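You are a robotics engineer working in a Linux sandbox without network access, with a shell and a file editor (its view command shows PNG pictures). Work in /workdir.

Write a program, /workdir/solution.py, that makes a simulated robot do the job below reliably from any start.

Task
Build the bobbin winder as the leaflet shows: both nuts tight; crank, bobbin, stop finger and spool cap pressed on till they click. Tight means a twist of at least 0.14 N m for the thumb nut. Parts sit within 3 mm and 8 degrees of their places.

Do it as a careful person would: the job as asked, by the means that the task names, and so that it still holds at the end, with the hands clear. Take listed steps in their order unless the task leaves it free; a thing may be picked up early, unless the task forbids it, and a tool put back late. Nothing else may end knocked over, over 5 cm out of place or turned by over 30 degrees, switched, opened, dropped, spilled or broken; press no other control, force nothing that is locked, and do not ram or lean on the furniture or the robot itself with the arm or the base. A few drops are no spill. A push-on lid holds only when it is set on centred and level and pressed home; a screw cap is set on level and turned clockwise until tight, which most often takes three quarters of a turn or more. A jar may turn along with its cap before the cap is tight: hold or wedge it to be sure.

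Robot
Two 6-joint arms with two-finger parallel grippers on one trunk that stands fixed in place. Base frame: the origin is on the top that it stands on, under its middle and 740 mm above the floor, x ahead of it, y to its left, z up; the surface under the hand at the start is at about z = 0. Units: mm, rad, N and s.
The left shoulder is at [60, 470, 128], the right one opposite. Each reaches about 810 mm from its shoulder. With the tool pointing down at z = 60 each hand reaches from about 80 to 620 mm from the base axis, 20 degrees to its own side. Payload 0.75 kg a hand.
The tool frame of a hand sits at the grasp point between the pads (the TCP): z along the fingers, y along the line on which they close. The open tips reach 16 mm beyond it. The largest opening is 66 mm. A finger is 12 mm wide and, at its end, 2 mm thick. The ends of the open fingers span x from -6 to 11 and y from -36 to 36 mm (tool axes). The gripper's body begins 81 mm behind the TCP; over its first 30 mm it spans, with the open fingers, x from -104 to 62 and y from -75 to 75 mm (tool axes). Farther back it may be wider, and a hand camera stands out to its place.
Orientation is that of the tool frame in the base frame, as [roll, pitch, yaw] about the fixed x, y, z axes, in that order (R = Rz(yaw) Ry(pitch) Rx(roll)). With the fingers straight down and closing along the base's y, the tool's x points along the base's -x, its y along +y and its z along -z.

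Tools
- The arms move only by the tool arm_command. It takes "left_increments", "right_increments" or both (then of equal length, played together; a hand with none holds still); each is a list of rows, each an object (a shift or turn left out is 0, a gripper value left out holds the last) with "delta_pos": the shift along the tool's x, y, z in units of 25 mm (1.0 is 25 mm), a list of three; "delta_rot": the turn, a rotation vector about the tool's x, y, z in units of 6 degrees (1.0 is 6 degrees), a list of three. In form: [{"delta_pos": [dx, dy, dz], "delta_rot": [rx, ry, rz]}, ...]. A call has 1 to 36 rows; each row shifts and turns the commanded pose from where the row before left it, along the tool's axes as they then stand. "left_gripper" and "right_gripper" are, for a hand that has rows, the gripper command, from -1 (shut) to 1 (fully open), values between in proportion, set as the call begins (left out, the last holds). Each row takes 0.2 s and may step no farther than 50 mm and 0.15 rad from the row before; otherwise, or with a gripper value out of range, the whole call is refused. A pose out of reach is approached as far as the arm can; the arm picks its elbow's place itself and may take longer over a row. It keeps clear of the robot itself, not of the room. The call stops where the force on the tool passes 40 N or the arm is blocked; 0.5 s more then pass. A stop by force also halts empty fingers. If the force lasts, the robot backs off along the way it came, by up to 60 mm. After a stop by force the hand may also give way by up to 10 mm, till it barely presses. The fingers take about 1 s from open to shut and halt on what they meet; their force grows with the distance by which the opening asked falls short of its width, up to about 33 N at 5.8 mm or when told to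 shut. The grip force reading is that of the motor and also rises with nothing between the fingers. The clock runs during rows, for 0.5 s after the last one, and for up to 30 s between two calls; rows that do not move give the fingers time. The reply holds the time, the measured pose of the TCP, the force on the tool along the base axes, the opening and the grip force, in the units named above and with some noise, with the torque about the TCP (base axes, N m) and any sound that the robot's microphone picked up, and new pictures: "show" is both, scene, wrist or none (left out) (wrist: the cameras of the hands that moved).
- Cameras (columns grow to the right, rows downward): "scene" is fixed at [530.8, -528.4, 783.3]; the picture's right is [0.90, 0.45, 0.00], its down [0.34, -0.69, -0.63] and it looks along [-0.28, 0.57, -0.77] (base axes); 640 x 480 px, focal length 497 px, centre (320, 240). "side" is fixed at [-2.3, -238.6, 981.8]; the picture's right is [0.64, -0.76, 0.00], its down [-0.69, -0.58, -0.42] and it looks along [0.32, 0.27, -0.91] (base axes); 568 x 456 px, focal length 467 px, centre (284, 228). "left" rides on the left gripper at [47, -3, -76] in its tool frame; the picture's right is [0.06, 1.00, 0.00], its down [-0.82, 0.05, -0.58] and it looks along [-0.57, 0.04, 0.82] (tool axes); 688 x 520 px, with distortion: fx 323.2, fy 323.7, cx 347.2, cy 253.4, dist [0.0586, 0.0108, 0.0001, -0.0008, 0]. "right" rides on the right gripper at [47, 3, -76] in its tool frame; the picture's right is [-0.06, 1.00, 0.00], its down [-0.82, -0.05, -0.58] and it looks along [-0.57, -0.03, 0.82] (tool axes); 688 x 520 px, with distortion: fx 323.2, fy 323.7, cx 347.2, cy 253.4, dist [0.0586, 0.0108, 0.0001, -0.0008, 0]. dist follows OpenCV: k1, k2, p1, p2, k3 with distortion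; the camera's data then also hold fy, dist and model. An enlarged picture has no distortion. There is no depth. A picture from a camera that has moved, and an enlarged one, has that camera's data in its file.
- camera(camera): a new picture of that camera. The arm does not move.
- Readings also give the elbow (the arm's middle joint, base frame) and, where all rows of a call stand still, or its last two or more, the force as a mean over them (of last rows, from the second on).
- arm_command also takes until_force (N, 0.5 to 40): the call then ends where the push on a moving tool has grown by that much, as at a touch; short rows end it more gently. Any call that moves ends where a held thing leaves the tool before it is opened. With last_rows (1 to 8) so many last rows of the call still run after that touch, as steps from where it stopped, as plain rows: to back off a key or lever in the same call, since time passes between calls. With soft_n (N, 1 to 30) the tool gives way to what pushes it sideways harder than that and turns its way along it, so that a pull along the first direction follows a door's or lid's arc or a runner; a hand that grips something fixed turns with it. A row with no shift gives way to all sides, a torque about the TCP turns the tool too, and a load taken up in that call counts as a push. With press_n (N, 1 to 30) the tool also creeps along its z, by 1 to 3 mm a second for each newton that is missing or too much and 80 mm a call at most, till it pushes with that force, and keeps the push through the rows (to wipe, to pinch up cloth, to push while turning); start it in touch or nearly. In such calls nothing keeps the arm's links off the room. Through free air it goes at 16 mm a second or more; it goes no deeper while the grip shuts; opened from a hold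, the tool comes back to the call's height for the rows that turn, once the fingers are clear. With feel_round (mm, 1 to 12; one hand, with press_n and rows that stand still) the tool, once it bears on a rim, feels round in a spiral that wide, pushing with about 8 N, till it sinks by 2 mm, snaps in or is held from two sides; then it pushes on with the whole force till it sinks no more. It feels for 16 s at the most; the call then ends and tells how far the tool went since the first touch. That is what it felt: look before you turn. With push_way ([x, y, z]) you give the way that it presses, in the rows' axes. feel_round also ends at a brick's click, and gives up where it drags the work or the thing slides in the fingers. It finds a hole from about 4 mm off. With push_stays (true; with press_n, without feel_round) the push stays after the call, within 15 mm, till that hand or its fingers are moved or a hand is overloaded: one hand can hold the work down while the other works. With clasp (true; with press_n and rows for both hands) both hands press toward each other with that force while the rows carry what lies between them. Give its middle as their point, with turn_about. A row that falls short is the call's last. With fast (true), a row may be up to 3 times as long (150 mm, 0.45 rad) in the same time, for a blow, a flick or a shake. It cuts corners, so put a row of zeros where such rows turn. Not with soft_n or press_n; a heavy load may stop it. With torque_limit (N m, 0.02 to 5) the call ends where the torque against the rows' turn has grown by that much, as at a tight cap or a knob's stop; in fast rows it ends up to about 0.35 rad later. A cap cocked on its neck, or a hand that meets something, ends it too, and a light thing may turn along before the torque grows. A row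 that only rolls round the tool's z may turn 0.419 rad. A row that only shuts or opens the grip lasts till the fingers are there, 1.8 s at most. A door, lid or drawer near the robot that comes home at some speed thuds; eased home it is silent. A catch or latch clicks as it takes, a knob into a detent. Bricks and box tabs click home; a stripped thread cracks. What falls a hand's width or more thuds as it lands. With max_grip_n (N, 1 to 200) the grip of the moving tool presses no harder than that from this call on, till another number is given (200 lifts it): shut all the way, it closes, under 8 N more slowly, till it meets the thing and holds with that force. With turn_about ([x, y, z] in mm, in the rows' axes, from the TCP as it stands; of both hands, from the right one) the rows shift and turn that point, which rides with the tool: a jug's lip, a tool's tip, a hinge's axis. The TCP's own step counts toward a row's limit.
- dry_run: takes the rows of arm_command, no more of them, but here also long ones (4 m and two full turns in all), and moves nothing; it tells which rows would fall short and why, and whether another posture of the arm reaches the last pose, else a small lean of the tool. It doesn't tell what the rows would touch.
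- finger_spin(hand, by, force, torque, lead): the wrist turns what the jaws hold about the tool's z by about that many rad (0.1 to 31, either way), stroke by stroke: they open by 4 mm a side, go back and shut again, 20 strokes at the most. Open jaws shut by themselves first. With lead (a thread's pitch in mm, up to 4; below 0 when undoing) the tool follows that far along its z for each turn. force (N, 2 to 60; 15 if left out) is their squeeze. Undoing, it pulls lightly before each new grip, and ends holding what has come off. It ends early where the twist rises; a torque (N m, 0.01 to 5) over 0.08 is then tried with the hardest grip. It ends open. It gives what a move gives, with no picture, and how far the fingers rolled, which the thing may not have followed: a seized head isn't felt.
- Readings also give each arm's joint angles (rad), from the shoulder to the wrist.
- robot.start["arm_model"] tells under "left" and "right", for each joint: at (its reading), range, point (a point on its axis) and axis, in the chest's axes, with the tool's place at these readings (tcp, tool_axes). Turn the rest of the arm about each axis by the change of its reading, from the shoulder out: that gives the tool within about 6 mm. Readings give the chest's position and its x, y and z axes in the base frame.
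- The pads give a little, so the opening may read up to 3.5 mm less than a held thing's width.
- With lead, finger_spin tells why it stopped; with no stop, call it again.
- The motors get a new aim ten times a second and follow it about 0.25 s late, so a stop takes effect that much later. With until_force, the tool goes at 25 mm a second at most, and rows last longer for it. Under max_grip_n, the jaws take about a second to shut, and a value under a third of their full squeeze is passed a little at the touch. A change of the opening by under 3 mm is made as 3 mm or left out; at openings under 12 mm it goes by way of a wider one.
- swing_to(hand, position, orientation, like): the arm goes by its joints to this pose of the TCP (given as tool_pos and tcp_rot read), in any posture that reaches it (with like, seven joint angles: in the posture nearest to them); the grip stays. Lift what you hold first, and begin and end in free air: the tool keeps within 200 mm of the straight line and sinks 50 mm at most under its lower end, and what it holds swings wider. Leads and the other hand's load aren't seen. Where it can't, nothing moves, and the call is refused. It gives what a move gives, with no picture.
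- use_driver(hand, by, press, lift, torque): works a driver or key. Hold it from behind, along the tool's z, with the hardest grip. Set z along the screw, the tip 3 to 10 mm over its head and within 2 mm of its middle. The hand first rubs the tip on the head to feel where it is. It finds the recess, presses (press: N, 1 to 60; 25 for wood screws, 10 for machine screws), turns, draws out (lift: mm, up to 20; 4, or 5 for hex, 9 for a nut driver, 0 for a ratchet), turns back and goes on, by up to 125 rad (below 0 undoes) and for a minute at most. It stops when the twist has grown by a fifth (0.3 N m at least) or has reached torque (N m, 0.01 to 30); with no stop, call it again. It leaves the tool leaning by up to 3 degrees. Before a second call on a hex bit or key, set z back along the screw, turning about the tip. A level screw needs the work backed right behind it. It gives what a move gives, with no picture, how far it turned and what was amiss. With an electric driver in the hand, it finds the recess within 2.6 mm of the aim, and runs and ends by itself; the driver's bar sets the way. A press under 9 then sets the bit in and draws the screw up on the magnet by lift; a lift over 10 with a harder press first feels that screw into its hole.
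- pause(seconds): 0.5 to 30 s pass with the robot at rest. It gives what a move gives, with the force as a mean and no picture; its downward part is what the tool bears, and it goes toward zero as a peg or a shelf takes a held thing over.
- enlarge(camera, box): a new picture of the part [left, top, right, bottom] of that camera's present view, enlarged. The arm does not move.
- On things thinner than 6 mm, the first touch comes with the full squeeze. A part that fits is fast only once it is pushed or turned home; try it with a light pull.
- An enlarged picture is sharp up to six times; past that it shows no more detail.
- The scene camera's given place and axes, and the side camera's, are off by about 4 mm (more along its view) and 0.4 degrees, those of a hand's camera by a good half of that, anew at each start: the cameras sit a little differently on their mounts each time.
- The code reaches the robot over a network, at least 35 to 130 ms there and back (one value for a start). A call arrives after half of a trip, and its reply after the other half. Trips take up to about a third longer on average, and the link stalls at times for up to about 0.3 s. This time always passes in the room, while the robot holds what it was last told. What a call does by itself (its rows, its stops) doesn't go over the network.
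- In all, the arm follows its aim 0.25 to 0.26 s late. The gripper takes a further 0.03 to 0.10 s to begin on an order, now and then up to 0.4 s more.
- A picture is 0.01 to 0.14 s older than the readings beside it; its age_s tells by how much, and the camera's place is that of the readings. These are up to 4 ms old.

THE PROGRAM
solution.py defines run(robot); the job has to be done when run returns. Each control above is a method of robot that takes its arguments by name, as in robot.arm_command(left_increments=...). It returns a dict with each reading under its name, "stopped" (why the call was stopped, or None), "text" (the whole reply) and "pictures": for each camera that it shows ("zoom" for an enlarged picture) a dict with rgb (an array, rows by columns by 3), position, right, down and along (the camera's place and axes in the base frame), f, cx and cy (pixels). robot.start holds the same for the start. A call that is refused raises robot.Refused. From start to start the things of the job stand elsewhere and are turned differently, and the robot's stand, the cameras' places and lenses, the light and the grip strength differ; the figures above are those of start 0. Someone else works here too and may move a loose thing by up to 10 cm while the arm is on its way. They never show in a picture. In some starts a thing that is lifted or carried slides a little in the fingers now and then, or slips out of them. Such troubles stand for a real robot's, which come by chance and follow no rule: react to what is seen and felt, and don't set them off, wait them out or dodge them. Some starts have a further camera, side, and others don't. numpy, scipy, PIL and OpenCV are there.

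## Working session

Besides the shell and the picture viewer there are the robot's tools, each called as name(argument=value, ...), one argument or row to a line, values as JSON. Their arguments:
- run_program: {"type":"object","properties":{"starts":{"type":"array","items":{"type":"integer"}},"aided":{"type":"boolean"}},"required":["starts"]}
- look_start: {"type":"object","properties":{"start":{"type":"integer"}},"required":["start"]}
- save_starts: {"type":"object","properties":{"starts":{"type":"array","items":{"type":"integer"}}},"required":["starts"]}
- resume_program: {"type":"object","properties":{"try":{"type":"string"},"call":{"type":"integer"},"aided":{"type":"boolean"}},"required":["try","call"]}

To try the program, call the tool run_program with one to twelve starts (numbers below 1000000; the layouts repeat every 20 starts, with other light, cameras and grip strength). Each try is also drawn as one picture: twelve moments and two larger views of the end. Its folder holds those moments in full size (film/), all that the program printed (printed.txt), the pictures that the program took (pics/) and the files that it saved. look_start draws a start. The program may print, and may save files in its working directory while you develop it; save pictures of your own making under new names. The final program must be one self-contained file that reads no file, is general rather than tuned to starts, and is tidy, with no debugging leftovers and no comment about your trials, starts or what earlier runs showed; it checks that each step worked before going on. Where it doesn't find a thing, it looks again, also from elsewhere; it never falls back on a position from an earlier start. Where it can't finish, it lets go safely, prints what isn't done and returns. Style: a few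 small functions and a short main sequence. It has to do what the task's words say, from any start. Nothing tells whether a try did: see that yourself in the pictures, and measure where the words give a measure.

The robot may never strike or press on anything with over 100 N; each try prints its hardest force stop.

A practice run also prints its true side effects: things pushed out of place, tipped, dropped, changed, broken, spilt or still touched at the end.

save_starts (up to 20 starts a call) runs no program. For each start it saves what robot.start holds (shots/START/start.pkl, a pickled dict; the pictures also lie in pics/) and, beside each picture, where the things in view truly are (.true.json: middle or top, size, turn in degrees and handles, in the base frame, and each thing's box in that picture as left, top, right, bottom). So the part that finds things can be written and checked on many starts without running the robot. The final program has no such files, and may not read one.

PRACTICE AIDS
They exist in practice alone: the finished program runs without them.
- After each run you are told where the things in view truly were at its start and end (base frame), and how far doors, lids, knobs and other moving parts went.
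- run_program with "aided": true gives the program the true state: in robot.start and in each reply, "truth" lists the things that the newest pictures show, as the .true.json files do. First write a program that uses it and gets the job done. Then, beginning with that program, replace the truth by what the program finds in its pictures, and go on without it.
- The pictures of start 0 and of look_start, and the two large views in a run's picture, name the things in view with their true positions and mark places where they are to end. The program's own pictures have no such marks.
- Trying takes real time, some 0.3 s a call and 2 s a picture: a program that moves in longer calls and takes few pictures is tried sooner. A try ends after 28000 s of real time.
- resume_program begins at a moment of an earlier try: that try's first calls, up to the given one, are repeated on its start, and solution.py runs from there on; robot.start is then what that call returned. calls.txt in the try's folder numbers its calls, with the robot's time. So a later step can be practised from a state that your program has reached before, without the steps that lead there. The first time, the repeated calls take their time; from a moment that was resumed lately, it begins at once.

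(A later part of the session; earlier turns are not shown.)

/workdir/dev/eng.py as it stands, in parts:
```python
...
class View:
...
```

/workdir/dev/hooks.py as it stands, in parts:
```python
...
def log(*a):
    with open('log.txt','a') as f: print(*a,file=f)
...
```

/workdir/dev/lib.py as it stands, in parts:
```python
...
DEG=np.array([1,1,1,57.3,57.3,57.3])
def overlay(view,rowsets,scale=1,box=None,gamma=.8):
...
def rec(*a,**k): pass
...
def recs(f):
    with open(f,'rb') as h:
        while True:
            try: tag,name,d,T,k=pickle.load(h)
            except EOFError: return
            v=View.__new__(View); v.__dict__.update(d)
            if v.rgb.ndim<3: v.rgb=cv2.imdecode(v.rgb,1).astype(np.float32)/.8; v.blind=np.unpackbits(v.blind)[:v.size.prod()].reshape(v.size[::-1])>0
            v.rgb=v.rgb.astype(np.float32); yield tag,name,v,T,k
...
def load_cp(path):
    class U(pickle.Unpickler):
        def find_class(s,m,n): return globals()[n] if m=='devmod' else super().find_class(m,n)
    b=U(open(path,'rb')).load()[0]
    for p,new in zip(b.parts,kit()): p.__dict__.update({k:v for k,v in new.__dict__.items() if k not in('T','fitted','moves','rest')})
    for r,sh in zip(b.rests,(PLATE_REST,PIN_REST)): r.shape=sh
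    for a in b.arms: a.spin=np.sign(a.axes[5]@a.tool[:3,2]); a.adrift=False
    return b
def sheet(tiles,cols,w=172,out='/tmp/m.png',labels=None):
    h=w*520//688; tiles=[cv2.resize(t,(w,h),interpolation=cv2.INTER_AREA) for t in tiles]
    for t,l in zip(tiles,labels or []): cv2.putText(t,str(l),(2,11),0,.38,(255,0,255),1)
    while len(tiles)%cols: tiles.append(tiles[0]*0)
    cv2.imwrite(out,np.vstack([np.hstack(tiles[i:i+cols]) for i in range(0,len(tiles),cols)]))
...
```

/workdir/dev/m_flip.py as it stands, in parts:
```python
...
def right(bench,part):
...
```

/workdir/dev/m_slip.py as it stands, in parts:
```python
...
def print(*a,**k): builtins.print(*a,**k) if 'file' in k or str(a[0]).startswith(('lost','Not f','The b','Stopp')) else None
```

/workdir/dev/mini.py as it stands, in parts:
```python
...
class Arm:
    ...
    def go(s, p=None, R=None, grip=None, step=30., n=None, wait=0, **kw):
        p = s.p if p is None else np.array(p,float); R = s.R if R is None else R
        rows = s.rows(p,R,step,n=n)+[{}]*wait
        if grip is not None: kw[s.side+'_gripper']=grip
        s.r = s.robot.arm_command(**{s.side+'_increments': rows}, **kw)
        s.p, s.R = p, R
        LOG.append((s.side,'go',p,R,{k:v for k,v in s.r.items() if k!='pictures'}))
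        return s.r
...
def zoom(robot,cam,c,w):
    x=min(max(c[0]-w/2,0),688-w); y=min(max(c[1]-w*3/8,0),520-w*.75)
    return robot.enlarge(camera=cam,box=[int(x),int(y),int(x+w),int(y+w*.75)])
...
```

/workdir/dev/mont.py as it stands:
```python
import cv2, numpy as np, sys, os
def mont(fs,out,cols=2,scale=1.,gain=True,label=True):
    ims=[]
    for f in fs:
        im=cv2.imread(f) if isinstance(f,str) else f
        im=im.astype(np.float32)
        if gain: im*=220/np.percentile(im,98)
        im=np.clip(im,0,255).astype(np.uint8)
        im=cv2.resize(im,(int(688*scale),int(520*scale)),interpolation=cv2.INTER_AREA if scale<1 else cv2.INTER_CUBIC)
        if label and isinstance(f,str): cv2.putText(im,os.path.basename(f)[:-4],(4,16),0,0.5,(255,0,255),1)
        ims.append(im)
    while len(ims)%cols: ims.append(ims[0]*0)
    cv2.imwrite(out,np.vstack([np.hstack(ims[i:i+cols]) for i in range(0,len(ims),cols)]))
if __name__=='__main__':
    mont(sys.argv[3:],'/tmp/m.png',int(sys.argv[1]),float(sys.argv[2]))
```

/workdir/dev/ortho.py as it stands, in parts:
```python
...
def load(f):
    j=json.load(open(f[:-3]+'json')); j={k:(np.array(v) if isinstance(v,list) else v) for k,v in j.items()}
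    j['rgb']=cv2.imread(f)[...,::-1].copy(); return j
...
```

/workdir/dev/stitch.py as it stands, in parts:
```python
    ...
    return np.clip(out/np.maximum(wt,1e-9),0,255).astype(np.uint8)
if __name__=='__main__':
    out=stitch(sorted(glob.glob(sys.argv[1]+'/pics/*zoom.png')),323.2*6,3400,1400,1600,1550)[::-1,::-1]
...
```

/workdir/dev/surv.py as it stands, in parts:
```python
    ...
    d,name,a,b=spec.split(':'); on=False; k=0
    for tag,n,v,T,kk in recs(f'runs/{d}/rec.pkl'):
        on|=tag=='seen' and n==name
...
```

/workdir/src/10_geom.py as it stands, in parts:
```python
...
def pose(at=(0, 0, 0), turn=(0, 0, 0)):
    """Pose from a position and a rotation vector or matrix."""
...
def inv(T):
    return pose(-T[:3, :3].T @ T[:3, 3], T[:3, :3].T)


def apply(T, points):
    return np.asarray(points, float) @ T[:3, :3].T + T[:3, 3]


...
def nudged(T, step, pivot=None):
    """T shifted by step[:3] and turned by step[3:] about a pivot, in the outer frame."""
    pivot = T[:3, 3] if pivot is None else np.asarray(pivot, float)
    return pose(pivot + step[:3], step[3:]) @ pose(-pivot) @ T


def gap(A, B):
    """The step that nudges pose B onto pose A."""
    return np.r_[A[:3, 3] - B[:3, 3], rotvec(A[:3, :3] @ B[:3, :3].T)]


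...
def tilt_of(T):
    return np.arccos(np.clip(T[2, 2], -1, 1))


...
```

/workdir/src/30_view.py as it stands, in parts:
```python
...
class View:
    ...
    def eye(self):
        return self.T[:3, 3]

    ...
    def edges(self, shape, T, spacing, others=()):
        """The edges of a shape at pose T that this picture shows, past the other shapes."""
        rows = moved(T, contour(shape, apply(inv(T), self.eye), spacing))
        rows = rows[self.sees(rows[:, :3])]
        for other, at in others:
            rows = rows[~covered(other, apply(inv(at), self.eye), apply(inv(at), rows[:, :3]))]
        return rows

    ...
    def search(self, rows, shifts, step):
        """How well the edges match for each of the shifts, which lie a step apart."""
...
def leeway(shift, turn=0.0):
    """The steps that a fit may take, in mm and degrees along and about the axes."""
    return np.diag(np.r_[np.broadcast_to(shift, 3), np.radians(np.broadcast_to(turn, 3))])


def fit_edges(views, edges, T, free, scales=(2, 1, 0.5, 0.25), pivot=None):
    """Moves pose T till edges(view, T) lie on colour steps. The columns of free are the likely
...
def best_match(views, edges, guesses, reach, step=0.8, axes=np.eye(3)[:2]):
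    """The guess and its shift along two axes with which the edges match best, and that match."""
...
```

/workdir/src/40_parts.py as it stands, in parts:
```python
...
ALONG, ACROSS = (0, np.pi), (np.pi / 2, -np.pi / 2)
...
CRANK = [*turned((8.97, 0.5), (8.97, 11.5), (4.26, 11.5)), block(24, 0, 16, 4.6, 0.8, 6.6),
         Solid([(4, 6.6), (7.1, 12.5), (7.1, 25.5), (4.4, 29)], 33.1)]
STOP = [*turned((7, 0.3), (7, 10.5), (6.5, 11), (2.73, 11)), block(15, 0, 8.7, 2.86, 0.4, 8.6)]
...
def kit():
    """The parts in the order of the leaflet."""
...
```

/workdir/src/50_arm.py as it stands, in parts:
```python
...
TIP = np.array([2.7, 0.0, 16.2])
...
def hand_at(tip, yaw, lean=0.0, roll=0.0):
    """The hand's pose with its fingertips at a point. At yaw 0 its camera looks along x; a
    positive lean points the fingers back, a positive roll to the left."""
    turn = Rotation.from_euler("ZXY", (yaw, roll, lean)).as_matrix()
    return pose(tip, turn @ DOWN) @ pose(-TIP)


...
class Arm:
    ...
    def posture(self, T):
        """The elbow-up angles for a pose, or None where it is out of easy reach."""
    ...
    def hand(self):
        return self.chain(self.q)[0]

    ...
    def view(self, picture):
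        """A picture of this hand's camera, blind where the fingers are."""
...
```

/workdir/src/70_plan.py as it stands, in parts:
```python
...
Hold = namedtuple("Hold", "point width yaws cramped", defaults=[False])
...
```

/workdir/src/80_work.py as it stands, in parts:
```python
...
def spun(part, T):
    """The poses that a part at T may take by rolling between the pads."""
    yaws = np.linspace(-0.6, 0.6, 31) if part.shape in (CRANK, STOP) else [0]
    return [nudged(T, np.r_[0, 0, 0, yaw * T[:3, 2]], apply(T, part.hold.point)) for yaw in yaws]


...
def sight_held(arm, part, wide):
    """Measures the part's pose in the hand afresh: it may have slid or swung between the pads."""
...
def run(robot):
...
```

run_program(
  starts=[180],
)

```text
start 180: the program ran to its end; ended at 1583 s after 1086 calls; force stops 0; side effects: none; picture: runs/067_start180/film.png
truly, at the start (base frame, mm): drive wheel middle [409.0, -213.0, 24.0], turned -56.0 degrees; idler hub middle [338.0, 364.0, 7.0], turned 83.0 degrees; rubber tyre middle [362.0, 229.0, 5.0], turned -157.0 degrees; spindle middle [430.0, 352.0, 23.0], turned 24.0 degrees; bridge plate middle [338.0, -53.0, 16.0], turned -100.0 degrees; spool pin middle [296.0, 150.0, 49.0], turned -89.0 degrees; felt pad middle [294.0, 254.0, 20.0], turned -89.0 degrees; thread spool middle [203.0, 394.0, 26.0], turned -97.0 degrees; thread guide middle [295.0, 202.0, 32.0], turned -89.0 degrees; thumb nut middle [481.0, -251.0, 7.0], turned 100.0 degrees; thumb nut middle [266.0, -340.0, 7.0], turned 145.0 degrees; bobbin middle [325.0, 68.0, 6.0], turned 76.0 degrees; stop finger middle [277.0, -193.0, 6.0], turned -72.0 degrees; spool cap middle [59.0, -181.0, 6.0], turned -130.0 degrees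; bridge rest middle [338.0, -52.0, 6.0], turned -100.0 degrees; winder base middle [220.0, -20.0, 29.0], turned -90.0 degrees
truly, at the end (base frame, mm): drive wheel middle [202.0, -69.0, 42.0], turned -9.0 degrees; idler hub middle [202.0, -26.0, 25.0], turned 14.0 degrees; rubber tyre middle [202.0, -26.0, 26.0], turned 163.0 degrees; spindle middle [201.0, 0.0, 41.0], turned -32.0 degrees; bridge plate middle [202.0, -42.0, 38.0], turned -90.0 degrees; spool pin middle [232.0, 71.0, 57.0], turned -89.0 degrees; felt pad middle [232.0, 71.0, 32.0], turned -135.0 degrees; thread spool middle [232.0, 71.0, 60.0], turned -142.0 degrees; thread guide middle [246.0, 38.0, 40.0], turned -89.0 degrees; thumb nut middle [201.0, 28.0, 48.0], turned 80.0 degrees; thumb nut middle [203.0, -114.0, 48.0], turned 152.0 degrees; crank middle [202.0, -85.0, 73.0], turned -90.0 degrees; bobbin middle [201.0, 0.0, 56.0], turned 61.0 degrees; stop finger middle [229.0, 0.0, 56.0], turned -89.0 degrees; spool cap middle [232.0, 71.0, 93.0], turned -146.0 degrees; pin rest middle [295.0, 200.0, 13.0], turned -89.0 degrees
bobbin: the bobbin is not where it was
The bobbin winder is built.
```

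```bash
cd /workdir; export OMP_NUM_THREADS=1; ls runs/066_start180/pics/*.png | tail -22; python3 - <<'E'
import json,glob,numpy as np
np.set_printoptions(precision=2,suppress=True)
for f in sorted(glob.glob('runs/066_start180/pics/*right.json'))[-10:]:
    d=json.load(open(f)); print(f[-14:],np.array(d['position']),np.array(d['along']),np.array(d['down']))
E
python3 dev/mont.py 4 0.42 $(ls runs/066_start180/pics/*right.png | tail -8); sed -n '770,862p' runs/066_start180/calls.txt | awk '{printf "%s:%s:%s ", $1,$2,$4}' | sed 's/arm_command/a/g'
```

```text
runs/066_start180/pics/771_left.png
runs/066_start180/pics/772_zoom.png
runs/066_start180/pics/773_zoom.png
runs/066_start180/pics/791_left.png
runs/066_start180/pics/792_zoom.png
runs/066_start180/pics/793_zoom.png
runs/066_start180/pics/800_right.png
runs/066_start180/pics/801_zoom.png
runs/066_start180/pics/826_right.png
runs/066_start180/pics/827_zoom.png
runs/066_start180/pics/832_right.png
runs/066_start180/pics/833_zoom.png
runs/066_start180/pics/845_right.png
runs/066_start180/pics/846_zoom.png
runs/066_start180/pics/859_right.png
runs/066_start180/pics/860_zoom.png
runs/066_start180/pics/870_right.png
runs/066_start180/pics/871_zoom.png
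runs/066_start180/pics/872_zoom.png
runs/066_start180/pics/884_right.png
runs/066_start180/pics/885_zoom.png
runs/066_start180/pics/886_zoom.png
693_right.json [235.   47.7 181.3] [-0.47 -0.37 -0.8 ] [-0.57 -0.56  0.6 ]
709_right.json [183.6 -30.2 191.9] [ 0.19  0.56 -0.81] [0.34 0.73 0.59]
731_right.json [186.4 -25.1 183.5] [ 0.18  0.54 -0.82] [0.34 0.75 0.57]
800_right.json [ 230.7 -310.5  137.4] [-0.14  0.21 -0.97] [-0.04 -0.98 -0.21]
826_right.json [ 260.6 -273.   271.5] [ 0.17 -0.01 -0.99] [ 0.98 -0.09  0.17]
832_right.json [ 194.9 -382.9   72.7] [ 0.19  0.97 -0.13] [0.17 0.1  0.98]
845_right.json [ 200.  -212.7  139.8] [-0.08 -0.13 -0.99] [ 0.58  0.8  -0.15]
859_right.json [ 120.4 -202.3  133.4] [ 0.42 -0.35 -0.84] [ 0.67 -0.5   0.55]
870_right.json [205.2 -73.6 172.5] [-0.1  -0.57 -0.82] [-0.06 -0.82  0.57]
884_right.json [230.2 -45.2 144.4] [-0.58 -0.7  -0.43] [-0.27 -0.33  0.9 ]
770:1167.8:a 771:1172.1:a 772:1172.8:a 773:1172.9:enlarge 774:1174.8:a 775:1176.6:a 776:1177.3:a 777:1178.9:a 778:1180.5:a 779:1182.1:a 780:1182.8:a 781:1183.8:a 782:1185.6:a 783:1190.1:a 784:1190.8:a 785:1190.9:enlarge 786:1193.0:a 787:1193.8:a 788:1195.4:a 789:1196.9:a 790:1197.7:a 791:1198.7:a 792:1199.4:a 793:1200.7:a 794:1202.8:a 795:1204.0:swing_to 796:1204.7:a 797:1208.6:a 798:1209.4:a 799:1209.5:enlarge 800:1211.3:a 801:1213.1:a 802:1213.8:a 803:1215.4:a 804:1217.0:a 805:1217.7:a 806:1218.7:a 807:1220.5:a 808:1223.2:a 809:1224.0:a 810:1224.0:enlarge 811:1224.5:enlarge 812:1233.2:a 813:1236.3:a 814:1238.1:a 815:1238.8:a 816:1240.4:a 817:1242.0:a 818:1243.5:a 819:1245.1:a 820:1246.7:a 821:1247.5:swing_to 822:1248.8:a 823:1249.6:a 824:1249.7:enlarge 825:1250.1:enlarge 826:1253.0:a 827:1254.9:a 828:1255.6:a 829:1257.2:a 830:1258.7:a 831:1260.3:a 832:1261.9:a 833:1263.5:a 834:1265.0:a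 835:1266.6:a 836:1267.7:a 837:1268.5:a 838:1269.4:a 839:1270.2:a 840:1272.0:a 841:1273.0:swing_to 842:1274.2:a 843:1275.0:swing_to 844:1275.8:swing_to 845:1276.6:a 846:1280.5:a 847:1281.3:swing_to 848:1282.3:a 849:1283.1:a 850:1284.1:a 851:1284.9:a 852:1285.6:swing_to 853:1286.8:a 854:1287.6:swing_to 855:1288.4:a 856:1289.3:a 857:1291.5:a 858:1292.3:swing_to 859:1296.0:a 
```

View /tmp/m.png

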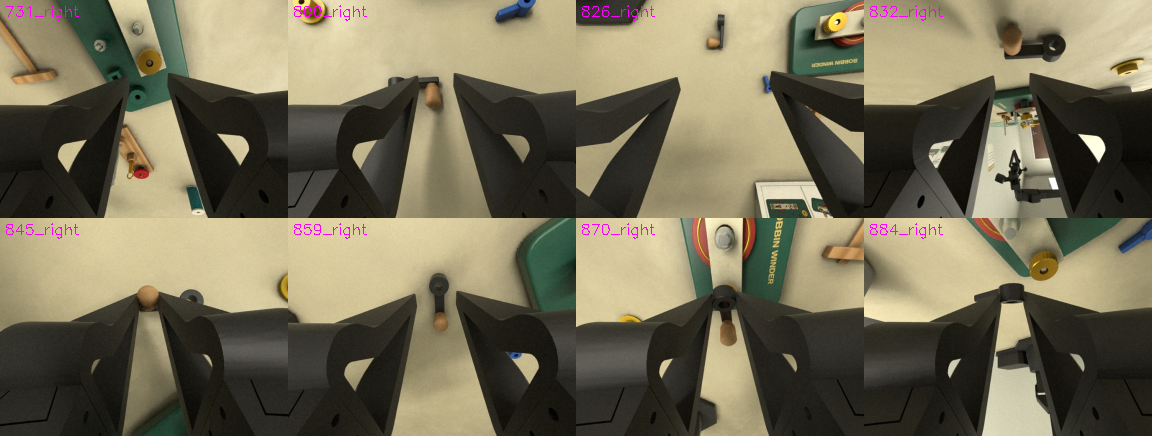

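```bash
cd /workdir; export OMP_NUM_THREADS=1; cd runs/066_start180/pics; python3 /workdir/dev/mont.py 3 0.56 860_zoom.png 870_right.png 871_zoom.png 872_zoom.png 884_right.png 885_zoom.png; cat 871_zoom.json | head -c 900; cat /workdir/dev/t_held.py | head -30
```

```text
{"position": [205.2, -73.7, 172.5], "right": [0.993, -0.1065, -0.0523], "down": [-0.0574, -0.8169, 0.5739], "along": [-0.1038, -0.5669, -0.8172], "f": 682.2, "cx": 331.9, "cy": 265.9, "age_s": 0.1}exec(open('dev/lib.py').read())
P={p.name:p for p in kit()}
files=sorted(_g.glob('runs/0[3-5]*/rec.pkl'))[int(sys.argv[1])::2]
out=[]
for f in files:
    for i,(tag,name,view,old,k) in enumerate(recs(f)):
        if tag!='held' or 'guess' not in k: continue
        part=P[name]; hand=k['hand']; T=k['guess']; axes=hand[:3,:3]; pinch=apply(hand,TIP-(0,0,5))
        edges=lambda view,T:view.edges(part.shape,T,0.4)
        free=np.kron(np.eye(2),axes)@leeway((1,0.5,0.7),1.5 if part.yaws else (0.5,1.5,0))
        swings=[nudged(T,np.r_[y*axes[:,1],turn*axes[:,1]],pinch) for y in (0,) for turn in np.linspace(-0.64,0.64,17)]
        kept,slid=(fit_edges([view],edges,g,free,(1,0.5,0.25,0.12),pinch) for g in (T,best_match([view],edges,swings,7,0.6,axes.T[::2])[0]))
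        H=inv(hand)
        out.append((f,i,name,H@old,H@T,H@kept.T,H@slid.T,kept.share,kept.count,slid.share,slid.count))
pickle.dump(out,open(f'/tmp/held{sys.argv[1]}.pkl','wb'))
```

View /tmp/m.png

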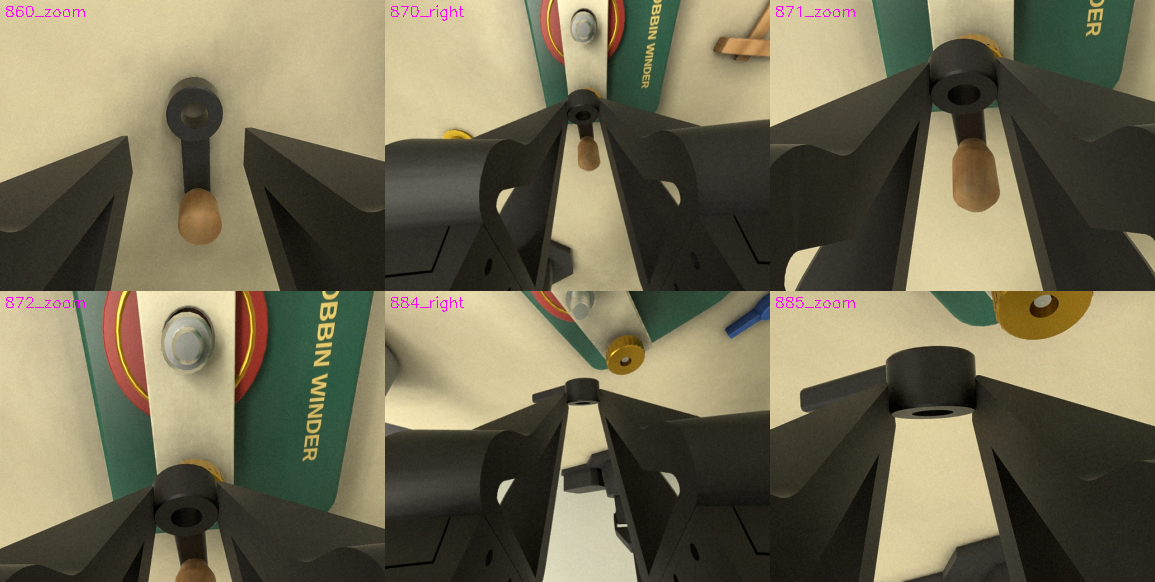

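```bash
cd /workdir; export OMP_NUM_THREADS=1; cat > /tmp/v2.py <<'E'
exec(open('dev/lib.py').read())
import json
def pic(n):
    d=json.load(open(f'runs/066_start180/pics/{n}.json')); d['rgb']=cv2.imread(f'runs/066_start180/pics/{n}.png')[...,::-1]; return d
b=load_cp('runs/067_start180/cp_7.pkl'); arm=b.arms[0]
class R: n=0
arm.robot=R
part=b.parts[8]; part.hold=Hold((0,0,7),18,ALONG)
arm.width=16.9
def setq(p):
    T=View(p).T@inv(arm.given_mount); q=arm.posture(T); arm.read=q-arm.offsets if q is not None else arm.read
tiles=[]
w=pic('870_right'); setq(w); wide=arm.view(w); z=arm.view(pic('871_zoom'))
arm.zoom=lambda *a:z
print('tilt of hand',180-tilt_of(arm.hand)*57.3)
for yaw in (0,np.pi):
  for dx in (0,-1.5,1.5):
    part.held=pose((dx,0,0))@inv(hand_at((0,0,7),yaw)@pose((0,0,5)))
    T0=arm.hand@part.held
    sight_held(arm,part,wide)
    tiles.append(overlay(z,[z.edges(CRANK,T0,.8),z.edges(CRANK,arm.hand@part.held,.8)]))
sheet(tiles,3,400)
E
python3 -W ignore /tmp/v2.py; grep -A3 "PLAN crank" runs/06[357]*/log.txt | grep held | cut -c6-170 | head -50
```

```text
tilt of hand 0.29022228461505506
  held 0 [ 1.6  -0.31  6.23  4.45 26.55 13.4 ] tilt 26.9 share 0.26 0.47 pinch [ 1.14 -0.16 18.18]
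  held 0 [ -0.24  -2.04   4.88  -2.85 -31.93  15.49] tilt 31.9 share 0.20 0.27 pinch [ 4.66 -1.85 17.14]
  held 0 [  2.4    0.11   2.21  -9.14  27.58 -33.97] tilt 28.7 share 0.40 0.53 pinch [ 3.25  0.06 14.26]
  held 0 [  0.91  -0.46   0.19   2.71 -17.52  -8.11] tilt 17.7 share 0.34 0.55 pinch [ 5.73 -0.28 11.72]
  held 0 [ 3.49 -0.41  5.51  1.36 26.25 -2.14] tilt 26.4 share 0.28 0.59 pinch [ 1.59 -0.19 17.43]
  held 0 [ -0.59  -0.47   0.18   2.75 -17.52  -8.09] tilt 17.7 share 0.34 0.55 pinch [ 5.73 -0.29 11.72]
063_start156/log.txt-  held 756 [ 0.22  0.52 -0.55  2.25 -1.45  0.38] tilt 86.5 share 0.57 0.54 pinch [ 3.18  0.14 14.92]
063_start156/log.txt-  held 785 [-1.05 -0.62  0.05  0.97 -0.71  0.71] tilt 1.2 share 0.80 0.80 pinch [ 3.99 -0.2  13.81]
063_start156/log.txt-  held 810 [ 0.26  0.26 -0.85 -1.22  0.11 -0.93] tilt 1.8 share 0.71 0.71 pinch [ 3.77  0.16 11.11]
063_start157/log.txt-  held 774 [ 0.76  0.25  0.91  1.63  1.67 -0.5 ] tilt 85.4 share 0.75 0.75 pinch [ 1.69  0.11 14.97]
063_start157/log.txt-  held 801 [-0.28  0.29  0.71 -0.3  -0.78 -0.96] tilt 1.5 share 0.79 0.79 pinch [ 1.98  0.02 15.7 ]
063_start157/log.txt-  held 826 [ 0.5  -0.12 -0.15  0.23  0.26 -0.78] tilt 1.0 share 0.69 0.68 pinch [ 3.35 -0.11 11.5 ]
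063_start158/log.txt-  held 751 [ 0.45  0.31 -0.06  1.49 -0.89  0.95] tilt 87.1 share 0.74 0.74 pinch [ 1.98 -0.03 13.46]
063_start158/log.txt-  held 778 [-12.34   5.39  11.42 -21.7   -1.35 -23.48] tilt 1.3 share 0.22 0.37 pinch [ 2.64  0.07 14.65]
063_start158/log.txt-  held 819 [ 0.95 -0.13  0.86 -1.16 -0.89 -1.46] tilt 0.9 share 0.73 0.73 pinch [ 3.2  -0.05 15.78]
063_start158/log.txt-  held 843 [ 0.19  0.09  0.41 -0.61  0.87 -4.09] tilt 0.8 share 0.63 0.63 pinch [ 3.14  0.01 12.37]
063_start159/log.txt-  held 761 [ 0.18 -0.44  0.27  1.15 -0.67  0.6 ] tilt 0.6 share 0.71 0.71 pinch [ 1.64 -0.3  13.78]
063_start159/log.txt-  held 785 [ 0.77  0.02 -1.27  0.15  0.34  0.24] tilt 1.0 share 0.64 0.63 pinch [ 4.5   0.03 10.59]
063_start160/log.txt-  held 746 [-0.36 -1.4   0.25  2.09 -1.29 -1.44] tilt 3.0 share 0.69 0.65 pinch [ 3.32 -0.59 14.82]
063_start160/log.txt-  held 771 [-0.03  0.17  0.21 -0.77  0.39 -0.37] tilt 1.5 share 0.61 0.60 pinch [ 2.21  0.06 11.47]
063_start161/log.txt-  held 757 [-0.67 -0.09 -0.24  0.24 -0.52 -0.2 ] tilt 1.0 share 0.75 0.75 pinch [ 4.53 -0.08 13.11]
063_start161/log.txt-  held 784 [-0.34 -0.22 -0.65  0.79  0.6   0.91] tilt 0.9 share 0.64 0.64 pinch [ 4.32 -0.14 12.51]
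063_start162/log.txt-  held 905 [ 0.58  0.68  0.92 -2.97  1.31 -1.37] tilt 1.8 share 0.74 0.74 pinch [ 1.7   0.17 15.48]
063_start162/log.txt-  held 933 [ 0.05 -0.1  -0.46  0.59  0.75  1.28] tilt 1.2 share 0.62 0.62 pinch [ 4.04 -0.01 10.87]
063_start163/log.txt-  held 717 [ 0.18 -0.17 -0.02  0.32 -0.05  0.01] tilt 87.7 share 0.59 0.59 pinch [ 3.57 -0.15 12.93]
063_start163/log.txt-  held 744 [-0.14 -0.23  0.27  0.67  0.85  0.72] tilt 0.8 share 0.70 0.72 pinch [ 2.28 -0.24 14.38]
063_start163/log.txt-  held 769 [ 0.06 -0.02 -0.67  0.39  0.05  0.97] tilt 0.9 share 0.60 0.61 pinch [ 3.81 -0.02 11.07]
063_start164/log.txt-  held 814 [ 0.02 -0.09 -0.31  0.01 -0.94 -0.06] tilt 88.5 share 0.68 0.66 pinch [ 2.59 -0.11 11.53]
063_start164/log.txt-  held 839 [ 0.32 -0.05 -0.02 -0.08 -0.25 -0.04] tilt 0.3 share 0.74 0.74 pinch [ 1.56 -0.04 14.8 ]
063_start164/log.txt-  held 865 [-0.53  0.15  0.31 -1.01 -0.6  -1.33] tilt 1.1 share 0.65 0.65 pinch [ 1.74  0.03 12.26]
063_start165/log.txt-  held 734 [-1.64 -0.73 -0.86  3.84 -1.51 -1.2 ] tilt 86.3 share 0.72 0.71 pinch [ 3.2  -0.4  15.36]
063_start165/log.txt-  held 762 [-0.21 -0.24  0.13  0.25 -1.06 -0.03] tilt 1.1 share 0.72 0.72 pinch [ 2.58 -0.16 15.58]
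063_start165/log.txt-  held 787 [ 0.73  0.13  0.13 -0.49  0.23 -0.57] tilt 1.1 share 0.57 0.57 pinch [ 4.43  0.05 11.12]
063_start166/log.txt-  held 724 [-0.38 -0.49 -0.34 -0.05  0.21  0.58] tilt 88.1 share 0.58 0.58 pinch [ 1.5  -0.31 12.62]
063_start166/log.txt-  held 753 [ 0.64 -0.13  0.26  1.33 -0.3   1.54] tilt 0.6 share 0.72 0.71 pinch [ 2.4  -0.17 15.19]
063_start166/log.txt-  held 781 [ 2.08  0.14 -1.35 -0.6   0.97  0.95] tilt 1.5 share 0.64 0.64 pinch [4.81 0.06 9.76]
063_start167/log.txt-  held 742 [-0.05  0.59 -0.4  -1.21 -0.41 -0.87] tilt 2.6 share 0.72 0.72 pinch [ 3.92  0.09 13.25]
063_start167/log.txt-  held 767 [-0.33 -0.17 -0.06  0.54 -0.27 -0.53] tilt 1.0 share 0.63 0.62 pinch [ 2.27 -0.08 11.93]
065_start168/log.txt-  held 834 [-0.06 -0.55 -0.1   1.82 -1.22 -0.94] tilt 86.8 share 0.79 0.79 pinch [ 4.89 -0.26 13.36]
065_start168/log.txt-  held 862 [ 1.24  0.18  0.55  0.39 -1.87  1.19] tilt 1.6 share 0.78 0.78 pinch [ 4.15  0.01 16.9 ]
065_start168/log.txt-   call 886 arm_command | clock: 1315.0 / right joints allow a turn about the tool's z of: [3.491, -2.618] / stopped in row 6 (right hand): the 
065_start168/log.txt-  held 909 [ 1.37  0.12 -0.11 -0.39  0.83  0.37] tilt 1.2 share 0.74 0.74 pinch [ 4.    0.07 11.2 ]
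065_start169/log.txt-  held 849 [ 0.7  -0.03 -0.02  0.8  -1.33  0.97] tilt 1.5 share 0.72 0.72 pinch [ 0.79 -0.05 15.75]
065_start169/log.txt-  held 875 [ 1.23  0.15 -0.93 -0.31  0.74 -0.64] tilt 1.2 share 0.64 0.64 pinch [ 4.11  0.08 10.45]
065_start170/log.txt-  held 716 [ 0.08  0.05 -0.07  0.28 -1.16  0.64] tilt 0.8 share 0.73 0.73 pinch [ 1.82 -0.04 15.47]
065_start170/log.txt-  held 743 [-0.47  0.12  0.34 -0.93 -0.52 -1.58] tilt 0.7 share 0.63 0.63 pinch [ 2.12 -0.   11.29]
065_start171/log.txt-  held 817 [-0.88 -0.68  0.15  1.25 -1.45  0.54] tilt 1.7 share 0.69 0.69 pinch [ 3.28 -0.22 14.95]
065_start171/log.txt-  held 842 [-0.18 -0.08 -0.12  0.21  0.24 -0.54] tilt 1.0 share 0.62 0.60 pinch [ 2.75 -0.08 11.49]
065_start172/log.txt-  held 754 [-0.29 -0.42  0.2   1.04 -0.96  0.03] tilt 1.0 share 0.76 0.77 pinch [ 1.99 -0.17 13.99]
065_start172/log.txt-  held 779 [ 0.38  0.16 -0.08 -0.35  0.34  0.01] tilt 1.1 share 0.65 0.64 pinch [ 3.32  0.09 11.3 ]
065_start173/log.txt-  held 759 [-0.66 -1.04 -0.11  1.57 -1.16 -0.84] tilt 1.6 share 0.72 0.72 pinch [ 0.42 -0.49 14.17]
065_start173/log.txt-  held 787 [ 1.12 -0.06 -0.37 -0.08  1.26 -0.55] tilt 1.6 share 0.65 0.65 pinch [ 4.17 -0.04 11.07]
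065_start174/log.txt-  held 804 [-0.27 -0.62 -0.83  1.31 -1.33 -0.44] tilt 1.6 share 0.75 0.75 pinch [ 1.66 -0.22 14.96]
065_start174/log.txt-  held 828 [ 0.93 -0.34 -0.77  1.5   0.16 -2.14] tilt 1.3 share 0.65 0.66 pinch [ 4.76 -0.15 10.1 ]
065_start175/log.txt-  held 744 [-0.6  -0.2  -0.78 -3.03  1.69 -0.1 ] tilt 86.2 share 0.64 0.59 pinch [ 1.45 -0.18 14.3 ]
065_start175/log.txt-  held 769 [-1.44 -1.72 -0.53  1.76 -2.27 -2.05] tilt 3.6 share 0.67 0.60 pinch [ 1.13 -0.85 14.31]
```

View /tmp/m.png

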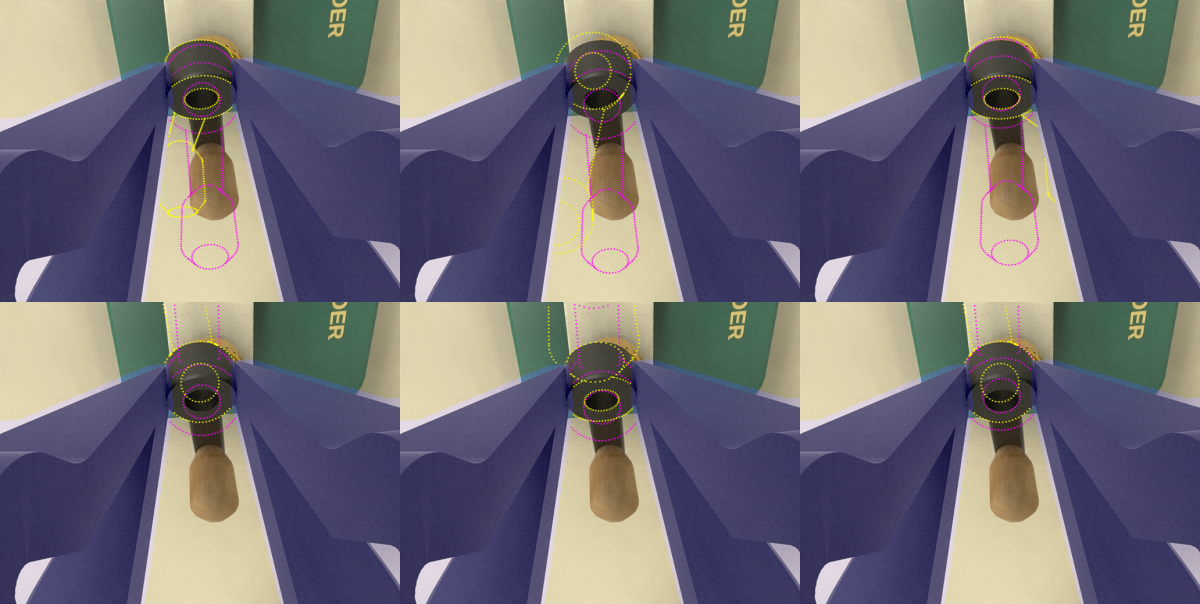

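```bash
cd /workdir; cat > /tmp/s4.py <<'E'
import glob,re,numpy as np,collections
np.set_printoptions(precision=0,suppress=True)
S=collections.defaultdict(list)
for f in sorted(glob.glob('runs/0[4-6]*/log.txt')):
    if int(f[5:8])<49: continue
    name='?'; L=open(f).read().split('\n')
    for i,l in enumerate(L):
        m=re.search(r'PLAN (\w+( \w+)?) (left|right)',l)
        if m: name=m.group(1)
        m=re.search(r'held (\d+) \[(.*?)\] tilt (\S+) share (\S+) (\S+)',l)
        if m:
            v=np.array(m.group(2).split(),float); sh=max(float(m.group(4)),float(m.group(5))); S[name].append(sh)
            if np.linalg.norm(v[3:5])>12 or sh<0.45:
                nx=[x.split()[0]+' '+x.split()[1] for x in L[i+1:i+7] if x.split()[:1] in(['engage'],['set'],['TROUBLE'],['felt'])][:1]
                print(f[5:-8],name,m.group(1),v,m.group(3),m.group(4),m.group(5),*nx)
for k,v in S.items(): print(k,len(v),np.percentile(v,[0,1,5,25,50]).round(2).tolist())
E
python3 /tmp/s4.py
```

```text
051_start106 spool pin 980 [-16.  -4.  -5.  -1. -14.   0.] 13.9 0.79 0.83 engage True
051_start108 crank 840 [ -2.   1.  16.  -7. -16.  -1.] 72.4 0.27 0.38 set down
055_start106 spool pin 1177 [  3.   0.  11.  -0. -13.   0.] 76.7 0.69 0.76 set down
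057_start113 crank 677 [ -4.  -0.   4.   0. -13.   1.] 13.2 0.58 0.69 set down
057_start114 bridge plate 333 [ -1.  -0.  -7.   1. -17.  -0.] 17.7 0.29 0.38 set down
063_start158 crank 778 [-12.   5.  11. -22.  -1. -23.] 1.3 0.22 0.37 set down
064_start200 thread guide 1248 [14.  1. -2. -2. 37. -1.] 36.8 0.58 0.67 engage True
064_start200 thread guide 1524 [  6.  -0.   1.  -1. -15.   0.] 105.2 0.45 0.53 set down
stop finger 117 [0.62, 0.69, 0.72, 0.81, 0.84]
thread guide 164 [0.45, 0.45, 0.53, 0.83, 0.85]
spool pin 112 [0.67, 0.69, 0.74, 0.78, 0.82]
felt pad 88 [0.7, 0.72, 0.72, 0.77, 0.79]
thread spool 83 [0.71, 0.73, 0.74, 0.76, 0.77]
spool cap 101 [0.78, 0.78, 0.79, 0.84, 0.85]
drive wheel 81 [0.78, 0.79, 0.8, 0.82, 0.83]
idler hub 95 [0.79, 0.81, 0.81, 0.85, 0.86]
rubber tyre 84 [0.65, 0.67, 0.72, 0.75, 0.77]
spindle 95 [0.72, 0.75, 0.83, 0.84, 0.86]
bridge plate 94 [0.38, 0.77, 0.82, 0.85, 0.87]
thumb nut 219 [0.77, 0.84, 0.86, 0.87, 0.88]
bobbin 84 [0.69, 0.76, 0.78, 0.8, 0.82]
crank 206 [0.37, 0.5, 0.58, 0.64, 0.69]
```

```bash
cd /workdir; export OMP_NUM_THREADS=1; grep -n "def gap" -A8 src/10_geom.py; grep -n "def nudged" -A8 src/10_geom.py; cat > dev/t_held2.py <<'E'
exec(open('dev/lib.py').read())
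import re
P={p.name:p for p in kit()}
def old(part,view,T,hand):
    axes=hand[:3,:3]; pinch=apply(hand,TIP-(0,0,5)); edges=lambda view,T:view.edges(part.shape,T,0.4)
    T=best_match([view],edges,spun(part,T),1.5*(part.shape in(CRANK,STOP)),0.5)[0]
    swings=[nudged(T,np.r_[0,0,0,turn*axes[:,1]],pinch) for turn in np.linspace(-0.64,0.64,17)]
    free=np.kron(np.eye(2),axes)@leeway((1,0.5,0.7),1.5 if part.yaws else (0.5,1.5,0))
    kept,slid=(fit_edges([view],edges,g,free,(1,0.5,0.25,0.12),pinch) for g in (T,best_match([view],edges,swings,7,0.6,axes.T[::2])[0]))
    return slid if slid.share>kept.share+0.04 and slid.count>0.95*kept.count else kept
def new(part,view,T,hand):
    axes=hand[:3,:3]; pinch=apply(hand,TIP-(0,0,5)); edges=lambda view,T:view.edges(part.shape,T,0.4)
    rolled=lambda T:best_match([view],edges,spun(part,T),1.5*(part.shape in(CRANK,STOP)),0.5)[0]
    free=np.kron(np.eye(2),axes)@leeway((1,0.5,0.7),1.5 if part.yaws else (0.5,1.5,0))
    kept=fit_edges([view],edges,rolled(T),free,(1,0.5,0.25,0.12),pinch)
    swings=[nudged(at,np.r_[0,0,0,turn*axes[:,1]],pinch) for at in (T,kept.T) for turn in np.linspace(-0.64,0.64,17)]
    slid=fit_edges([view],edges,rolled(best_match([view],edges,swings,7,0.6,axes.T[::2])[0]),free,(1,0.5,0.25,0.12),pinch)
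    return slid if slid.share>kept.share+0.04 and slid.count>0.95*kept.count else kept
def hold(part,T,hand):
    knob=part.shape is CRANK and norm(apply(T,(33.1,0,19))-apply(hand,TIP))<norm(apply(T,(0,0,7))-apply(hand,TIP))
    part.hold=Hold((33.1,0,19) if knob else (0,0,part.pinch),0,())
if __name__=='__main__':
  tiles=[]
  for d,n in (('051_start108',840),('063_start158',778),('057_start114',333)):
    L=[l for l in open(f'runs/{d}/log.txt') if l.startswith('  held')]; j=[int(l.split()[1]) for l in L].index(n)
    g=np.array(re.search(r'\[(.*?)\]',L[j]).group(1).split(),float)/DEG
    tag,name,view,F,k=[r for r in recs(f'runs/{d}/rec.pkl') if r[0]=='held'][j]
    part=P[name]; hand=k['hand']; T=hand@nudged(inv(hand)@F,-g); hold(part,T,hand)
    a,b=old(part,view,T,hand),new(part,view,T,hand)
    print(d,a.share,b.share,gap(inv(hand)@b.T,inv(hand)@T)*DEG)
    tiles.append(overlay(view,[view.edges(part.shape,X,.8) for X in (T,b.T)]))
  sheet(tiles,3,420)
E
python3 -W ignore dev/t_held2.py
```

```text
41:def gap(A, B):
42-    """The step that nudges pose B onto pose A."""
43-    return np.r_[A[:3, 3] - B[:3, 3], rotvec(A[:3, :3] @ B[:3, :3].T)]
44-
45-
46-def yaw_of(T):
47-    return np.arctan2(T[1, 0], T[0, 0])
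48-
49-
35:def nudged(T, step, pivot=None):
36-    """T shifted by step[:3] and turned by step[3:] about a pivot, in the outer frame."""
37-    pivot = T[:3, 3] if pivot is None else np.asarray(pivot, float)
38-    return pose(pivot + step[:3], step[3:]) @ pose(-pivot) @ T
39-
40-
41-def gap(A, B):
42-    """The step that nudges pose B onto pose A."""
43-    return np.r_[A[:3, 3] - B[:3, 3], rotvec(A[:3, :3] @ B[:3, :3].T)]
051_start108 0.7150788845107616 0.7355493761958757 [ -4.48   0.38  20.48  -1.44 -37.94   0.34]Traceback (most recent call last):
  File "/workdir/dev/t_held2.py", line 27, in <module>
    tag,name,view,F,k=[r for r in recs(f'runs/{d}/rec.pkl') if r[0]=='held'][j]
                                  ~~~~^^^^^^^^^^^^^^^^^^^^^
  File "<string>", line 20, in recs
FileNotFoundError: [Errno 2] No such file or directory: 'runs/063_start158/rec.pkl'
```

View /tmp/m.png

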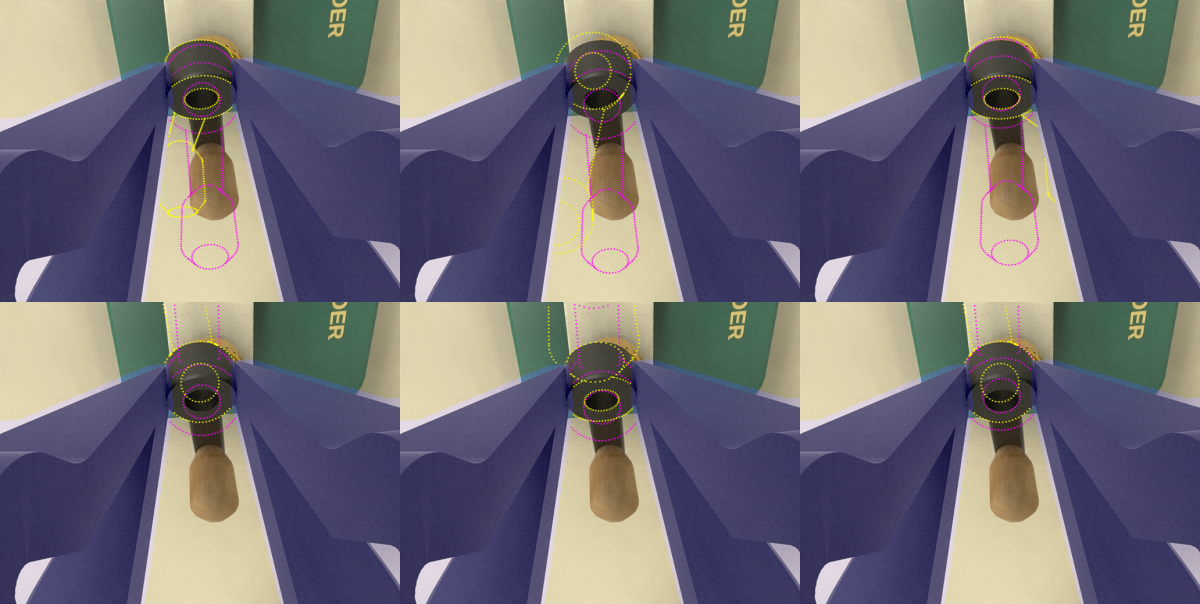

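```bash
cd /workdir; export OMP_NUM_THREADS=1; ls runs/*/rec.pkl | wc -l; ls runs/0[56]*/rec.pkl | tr '\n' ' ' | sed 's/runs\///g; s/\/rec.pkl//g'; cat > dev/t_held3.py <<'E'
__name__='x'; exec(open('dev/t_held2.py').read())
rng=np.random.default_rng(int(sys.argv[1]))
files=sorted(f for f in _g.glob('runs/0[4-9]*/rec.pkl') if int(f[5:8])>=44)[int(sys.argv[1])::2][-9:]
out=[]
for f in files:
    for tag,name,view,F,k in recs(f):
        if tag!='held' or name not in('crank','stop finger'): continue
        part=P[name]; hand=k['hand']; hold(part,F,hand); axes=hand[:3,:3]; pinch=apply(hand,TIP-(0,0,5))
        if fit_edges([view],lambda v,T:v.edges(part.shape,T,.4),F,leeway(.3,.3),(.25,.12)).share<.55: continue
        for kind in ('none','spin','swing'):
            T=F
            if kind!='none': T=nudged(T,np.r_[0,0,0,rng.uniform(-.4,.4)*(1 if kind=='spin' else .2)*T[:3,2]],apply(T,part.hold.point))
            if kind=='swing': T=nudged(T,np.r_[axes@(rng.uniform(-3,3),0,rng.uniform(-5,1)),rng.choice([-1,1])*rng.uniform(.15,.55)*axes[:,1]],pinch)
            r=[]
            for fn in old,new:
                t=time.time(); g=gap(fn(part,view,T,hand).T,F)*DEG; r+=[norm(g[:3])<3 and norm(g[3:])<5,time.time()-t]
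            out.append((name,kind,*r))
for name in('crank','stop finger'):
    for kind in('none','spin','swing'):
        R=np.array([x[2:] for x in out if x[:2]==(name,kind)],float); print(name,kind,len(R),R.mean(0))
E
(python3 -W ignore dev/t_held3.py 0 > /tmp/a.txt) & python3 -W ignore dev/t_held3.py 1; wait; cat /tmp/a.txt
```

```text
98
050_start97 051_start100 051_start102 051_start103 051_start107 051_start108 051_start98 051_start99 052_start107 053_start106 055_start106 056_start106 057_start110 057_start112 057_start113 057_start114 057_start118 057_start119 058_start122 058_start124 058_start130 059_start120 061_start147 061_start153 062_start149 063_start159 063_start163 063_start165 063_start166 063_start167 065_start170 065_start173 065_start174 065_start179 067_start180 crank none 20 [1.   0.34 1.   0.58]
crank spin 20 [1.   0.33 1.   0.59]
crank swing 20 [0.5  0.33 0.9  0.59]
stop finger none 9 [1.   0.22 1.   0.38]
stop finger spin 9 [1.   0.21 1.   0.39]
stop finger swing 9 [0.89 0.21 1.   0.38]
crank none 18 [1.   0.34 1.   0.58]
crank spin 18 [1.   0.33 1.   0.59]
crank swing 18 [0.89 0.33 0.94 0.59]
stop finger none 8 [1.   0.23 1.   0.4 ]
stop finger spin 8 [1.   0.22 1.   0.4 ]
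stop finger swing 8 [0.88 0.22 1.   0.39]
```

```bash
cd /workdir; cat > /tmp/s5.py <<'E'
import glob,re,numpy as np
for f in sorted(glob.glob('runs/0[4-6]*/log.txt')):
    if int(f[5:8])<47: continue
    name='?'; seq={}
    for l in open(f):
        m=re.search(r'PLAN (\w+( \w+)?) (left|right)',l)
        if m: name=m.group(1)
        if name not in('crank','stop finger'): continue
        s=seq.setdefault(name,[])
        m=re.search(r'inspect (\d+) \[(.*)\] score',l)
        if m: v=np.array(m.group(2).split(),float); s.append((v[5],v[2]))
        if 'turned back' in l: s.append('T')
        if 'snap' in l or 'click' in l: s.append('C')
    for k,s in seq.items():
        num=[x for x in s if not isinstance(x,str)]
        if num and (abs(num[-1][0])>3.5 or 'C' in s and 'T' in s[s.index('C'):]): print(f[5:-8],k,*[x if isinstance(x,str) else '%.1f(z%.1f)'%x for x in s][:16])
E
python3 /tmp/s5.py; ls runs/066_start187/pics | wc -l
```

```text
057_start120 stop finger -0.5(z3.5) C -6.4(z1.5)
058_start128 stop finger -8.9(z1.8) T 12.3(z1.9) T 6.5(z1.8) T 7.5(z2.1) T -2.3(z2.0) C -3.7(z0.8)
061_start152 stop finger 6.8(z3.1) T 8.2(z2.4) T -5.0(z2.6) T 4.6(z2.7) T -5.8(z2.5) T 2.9(z2.2) C 4.0(z1.2)
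063_start161 stop finger 3.0(z1.7) 3.2(z2.5) C 4.0(z1.3)
065_start175 stop finger -3.8(z3.6) C -3.5(z0.9)
510
```

```bash
cd /workdir; export OMP_NUM_THREADS=1; python3 - <<'E'
import glob,cv2,numpy as np,subprocess
out=[]
for d in('187','184'):
    fs=sorted(glob.glob(f'runs/066_start{d}/pics/*zoom.png'),key=lambda f:int(f.split('/')[-1].split('_')[0]))
    sel=[]
    for f in fs:
        n=int(f.split('/')[-1].split('_')[0])
        if not 780<n<1120: continue
        im=cv2.imread(f).astype(float)+10
        s=((im[...,0]/im[...,2]>1.8)&(im[...,0]/im[...,1]>1.3)).mean()
        if s>.012: sel.append((n,round(s,3),f))
    print(d,[x[:2] for x in sel]); out+=[x[2] for x in sel][:10]
subprocess.run(['python3','dev/mont.py','5','0.34']+out)
E
```

```text
187 [(887, np.float64(0.035)), (900, np.float64(0.062)), (901, np.float64(0.015)), (927, np.float64(0.025)), (928, np.float64(0.054)), (937, np.float64(0.035)), (938, np.float64(0.052)), (963, np.float64(0.034)), (964, np.float64(0.051)), (982, np.float64(0.044)), (999, np.float64(0.049)), (1018, np.float64(0.048)), (1031, np.float64(0.05))]
184 [(972, np.float64(0.03)), (982, np.float64(0.066)), (983, np.float64(0.038)), (1009, np.float64(0.034)), (1010, np.float64(0.05)), (1027, np.float64(0.033)), (1028, np.float64(0.051)), (1050, np.float64(0.058)), (1075, np.float64(0.055))]
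```

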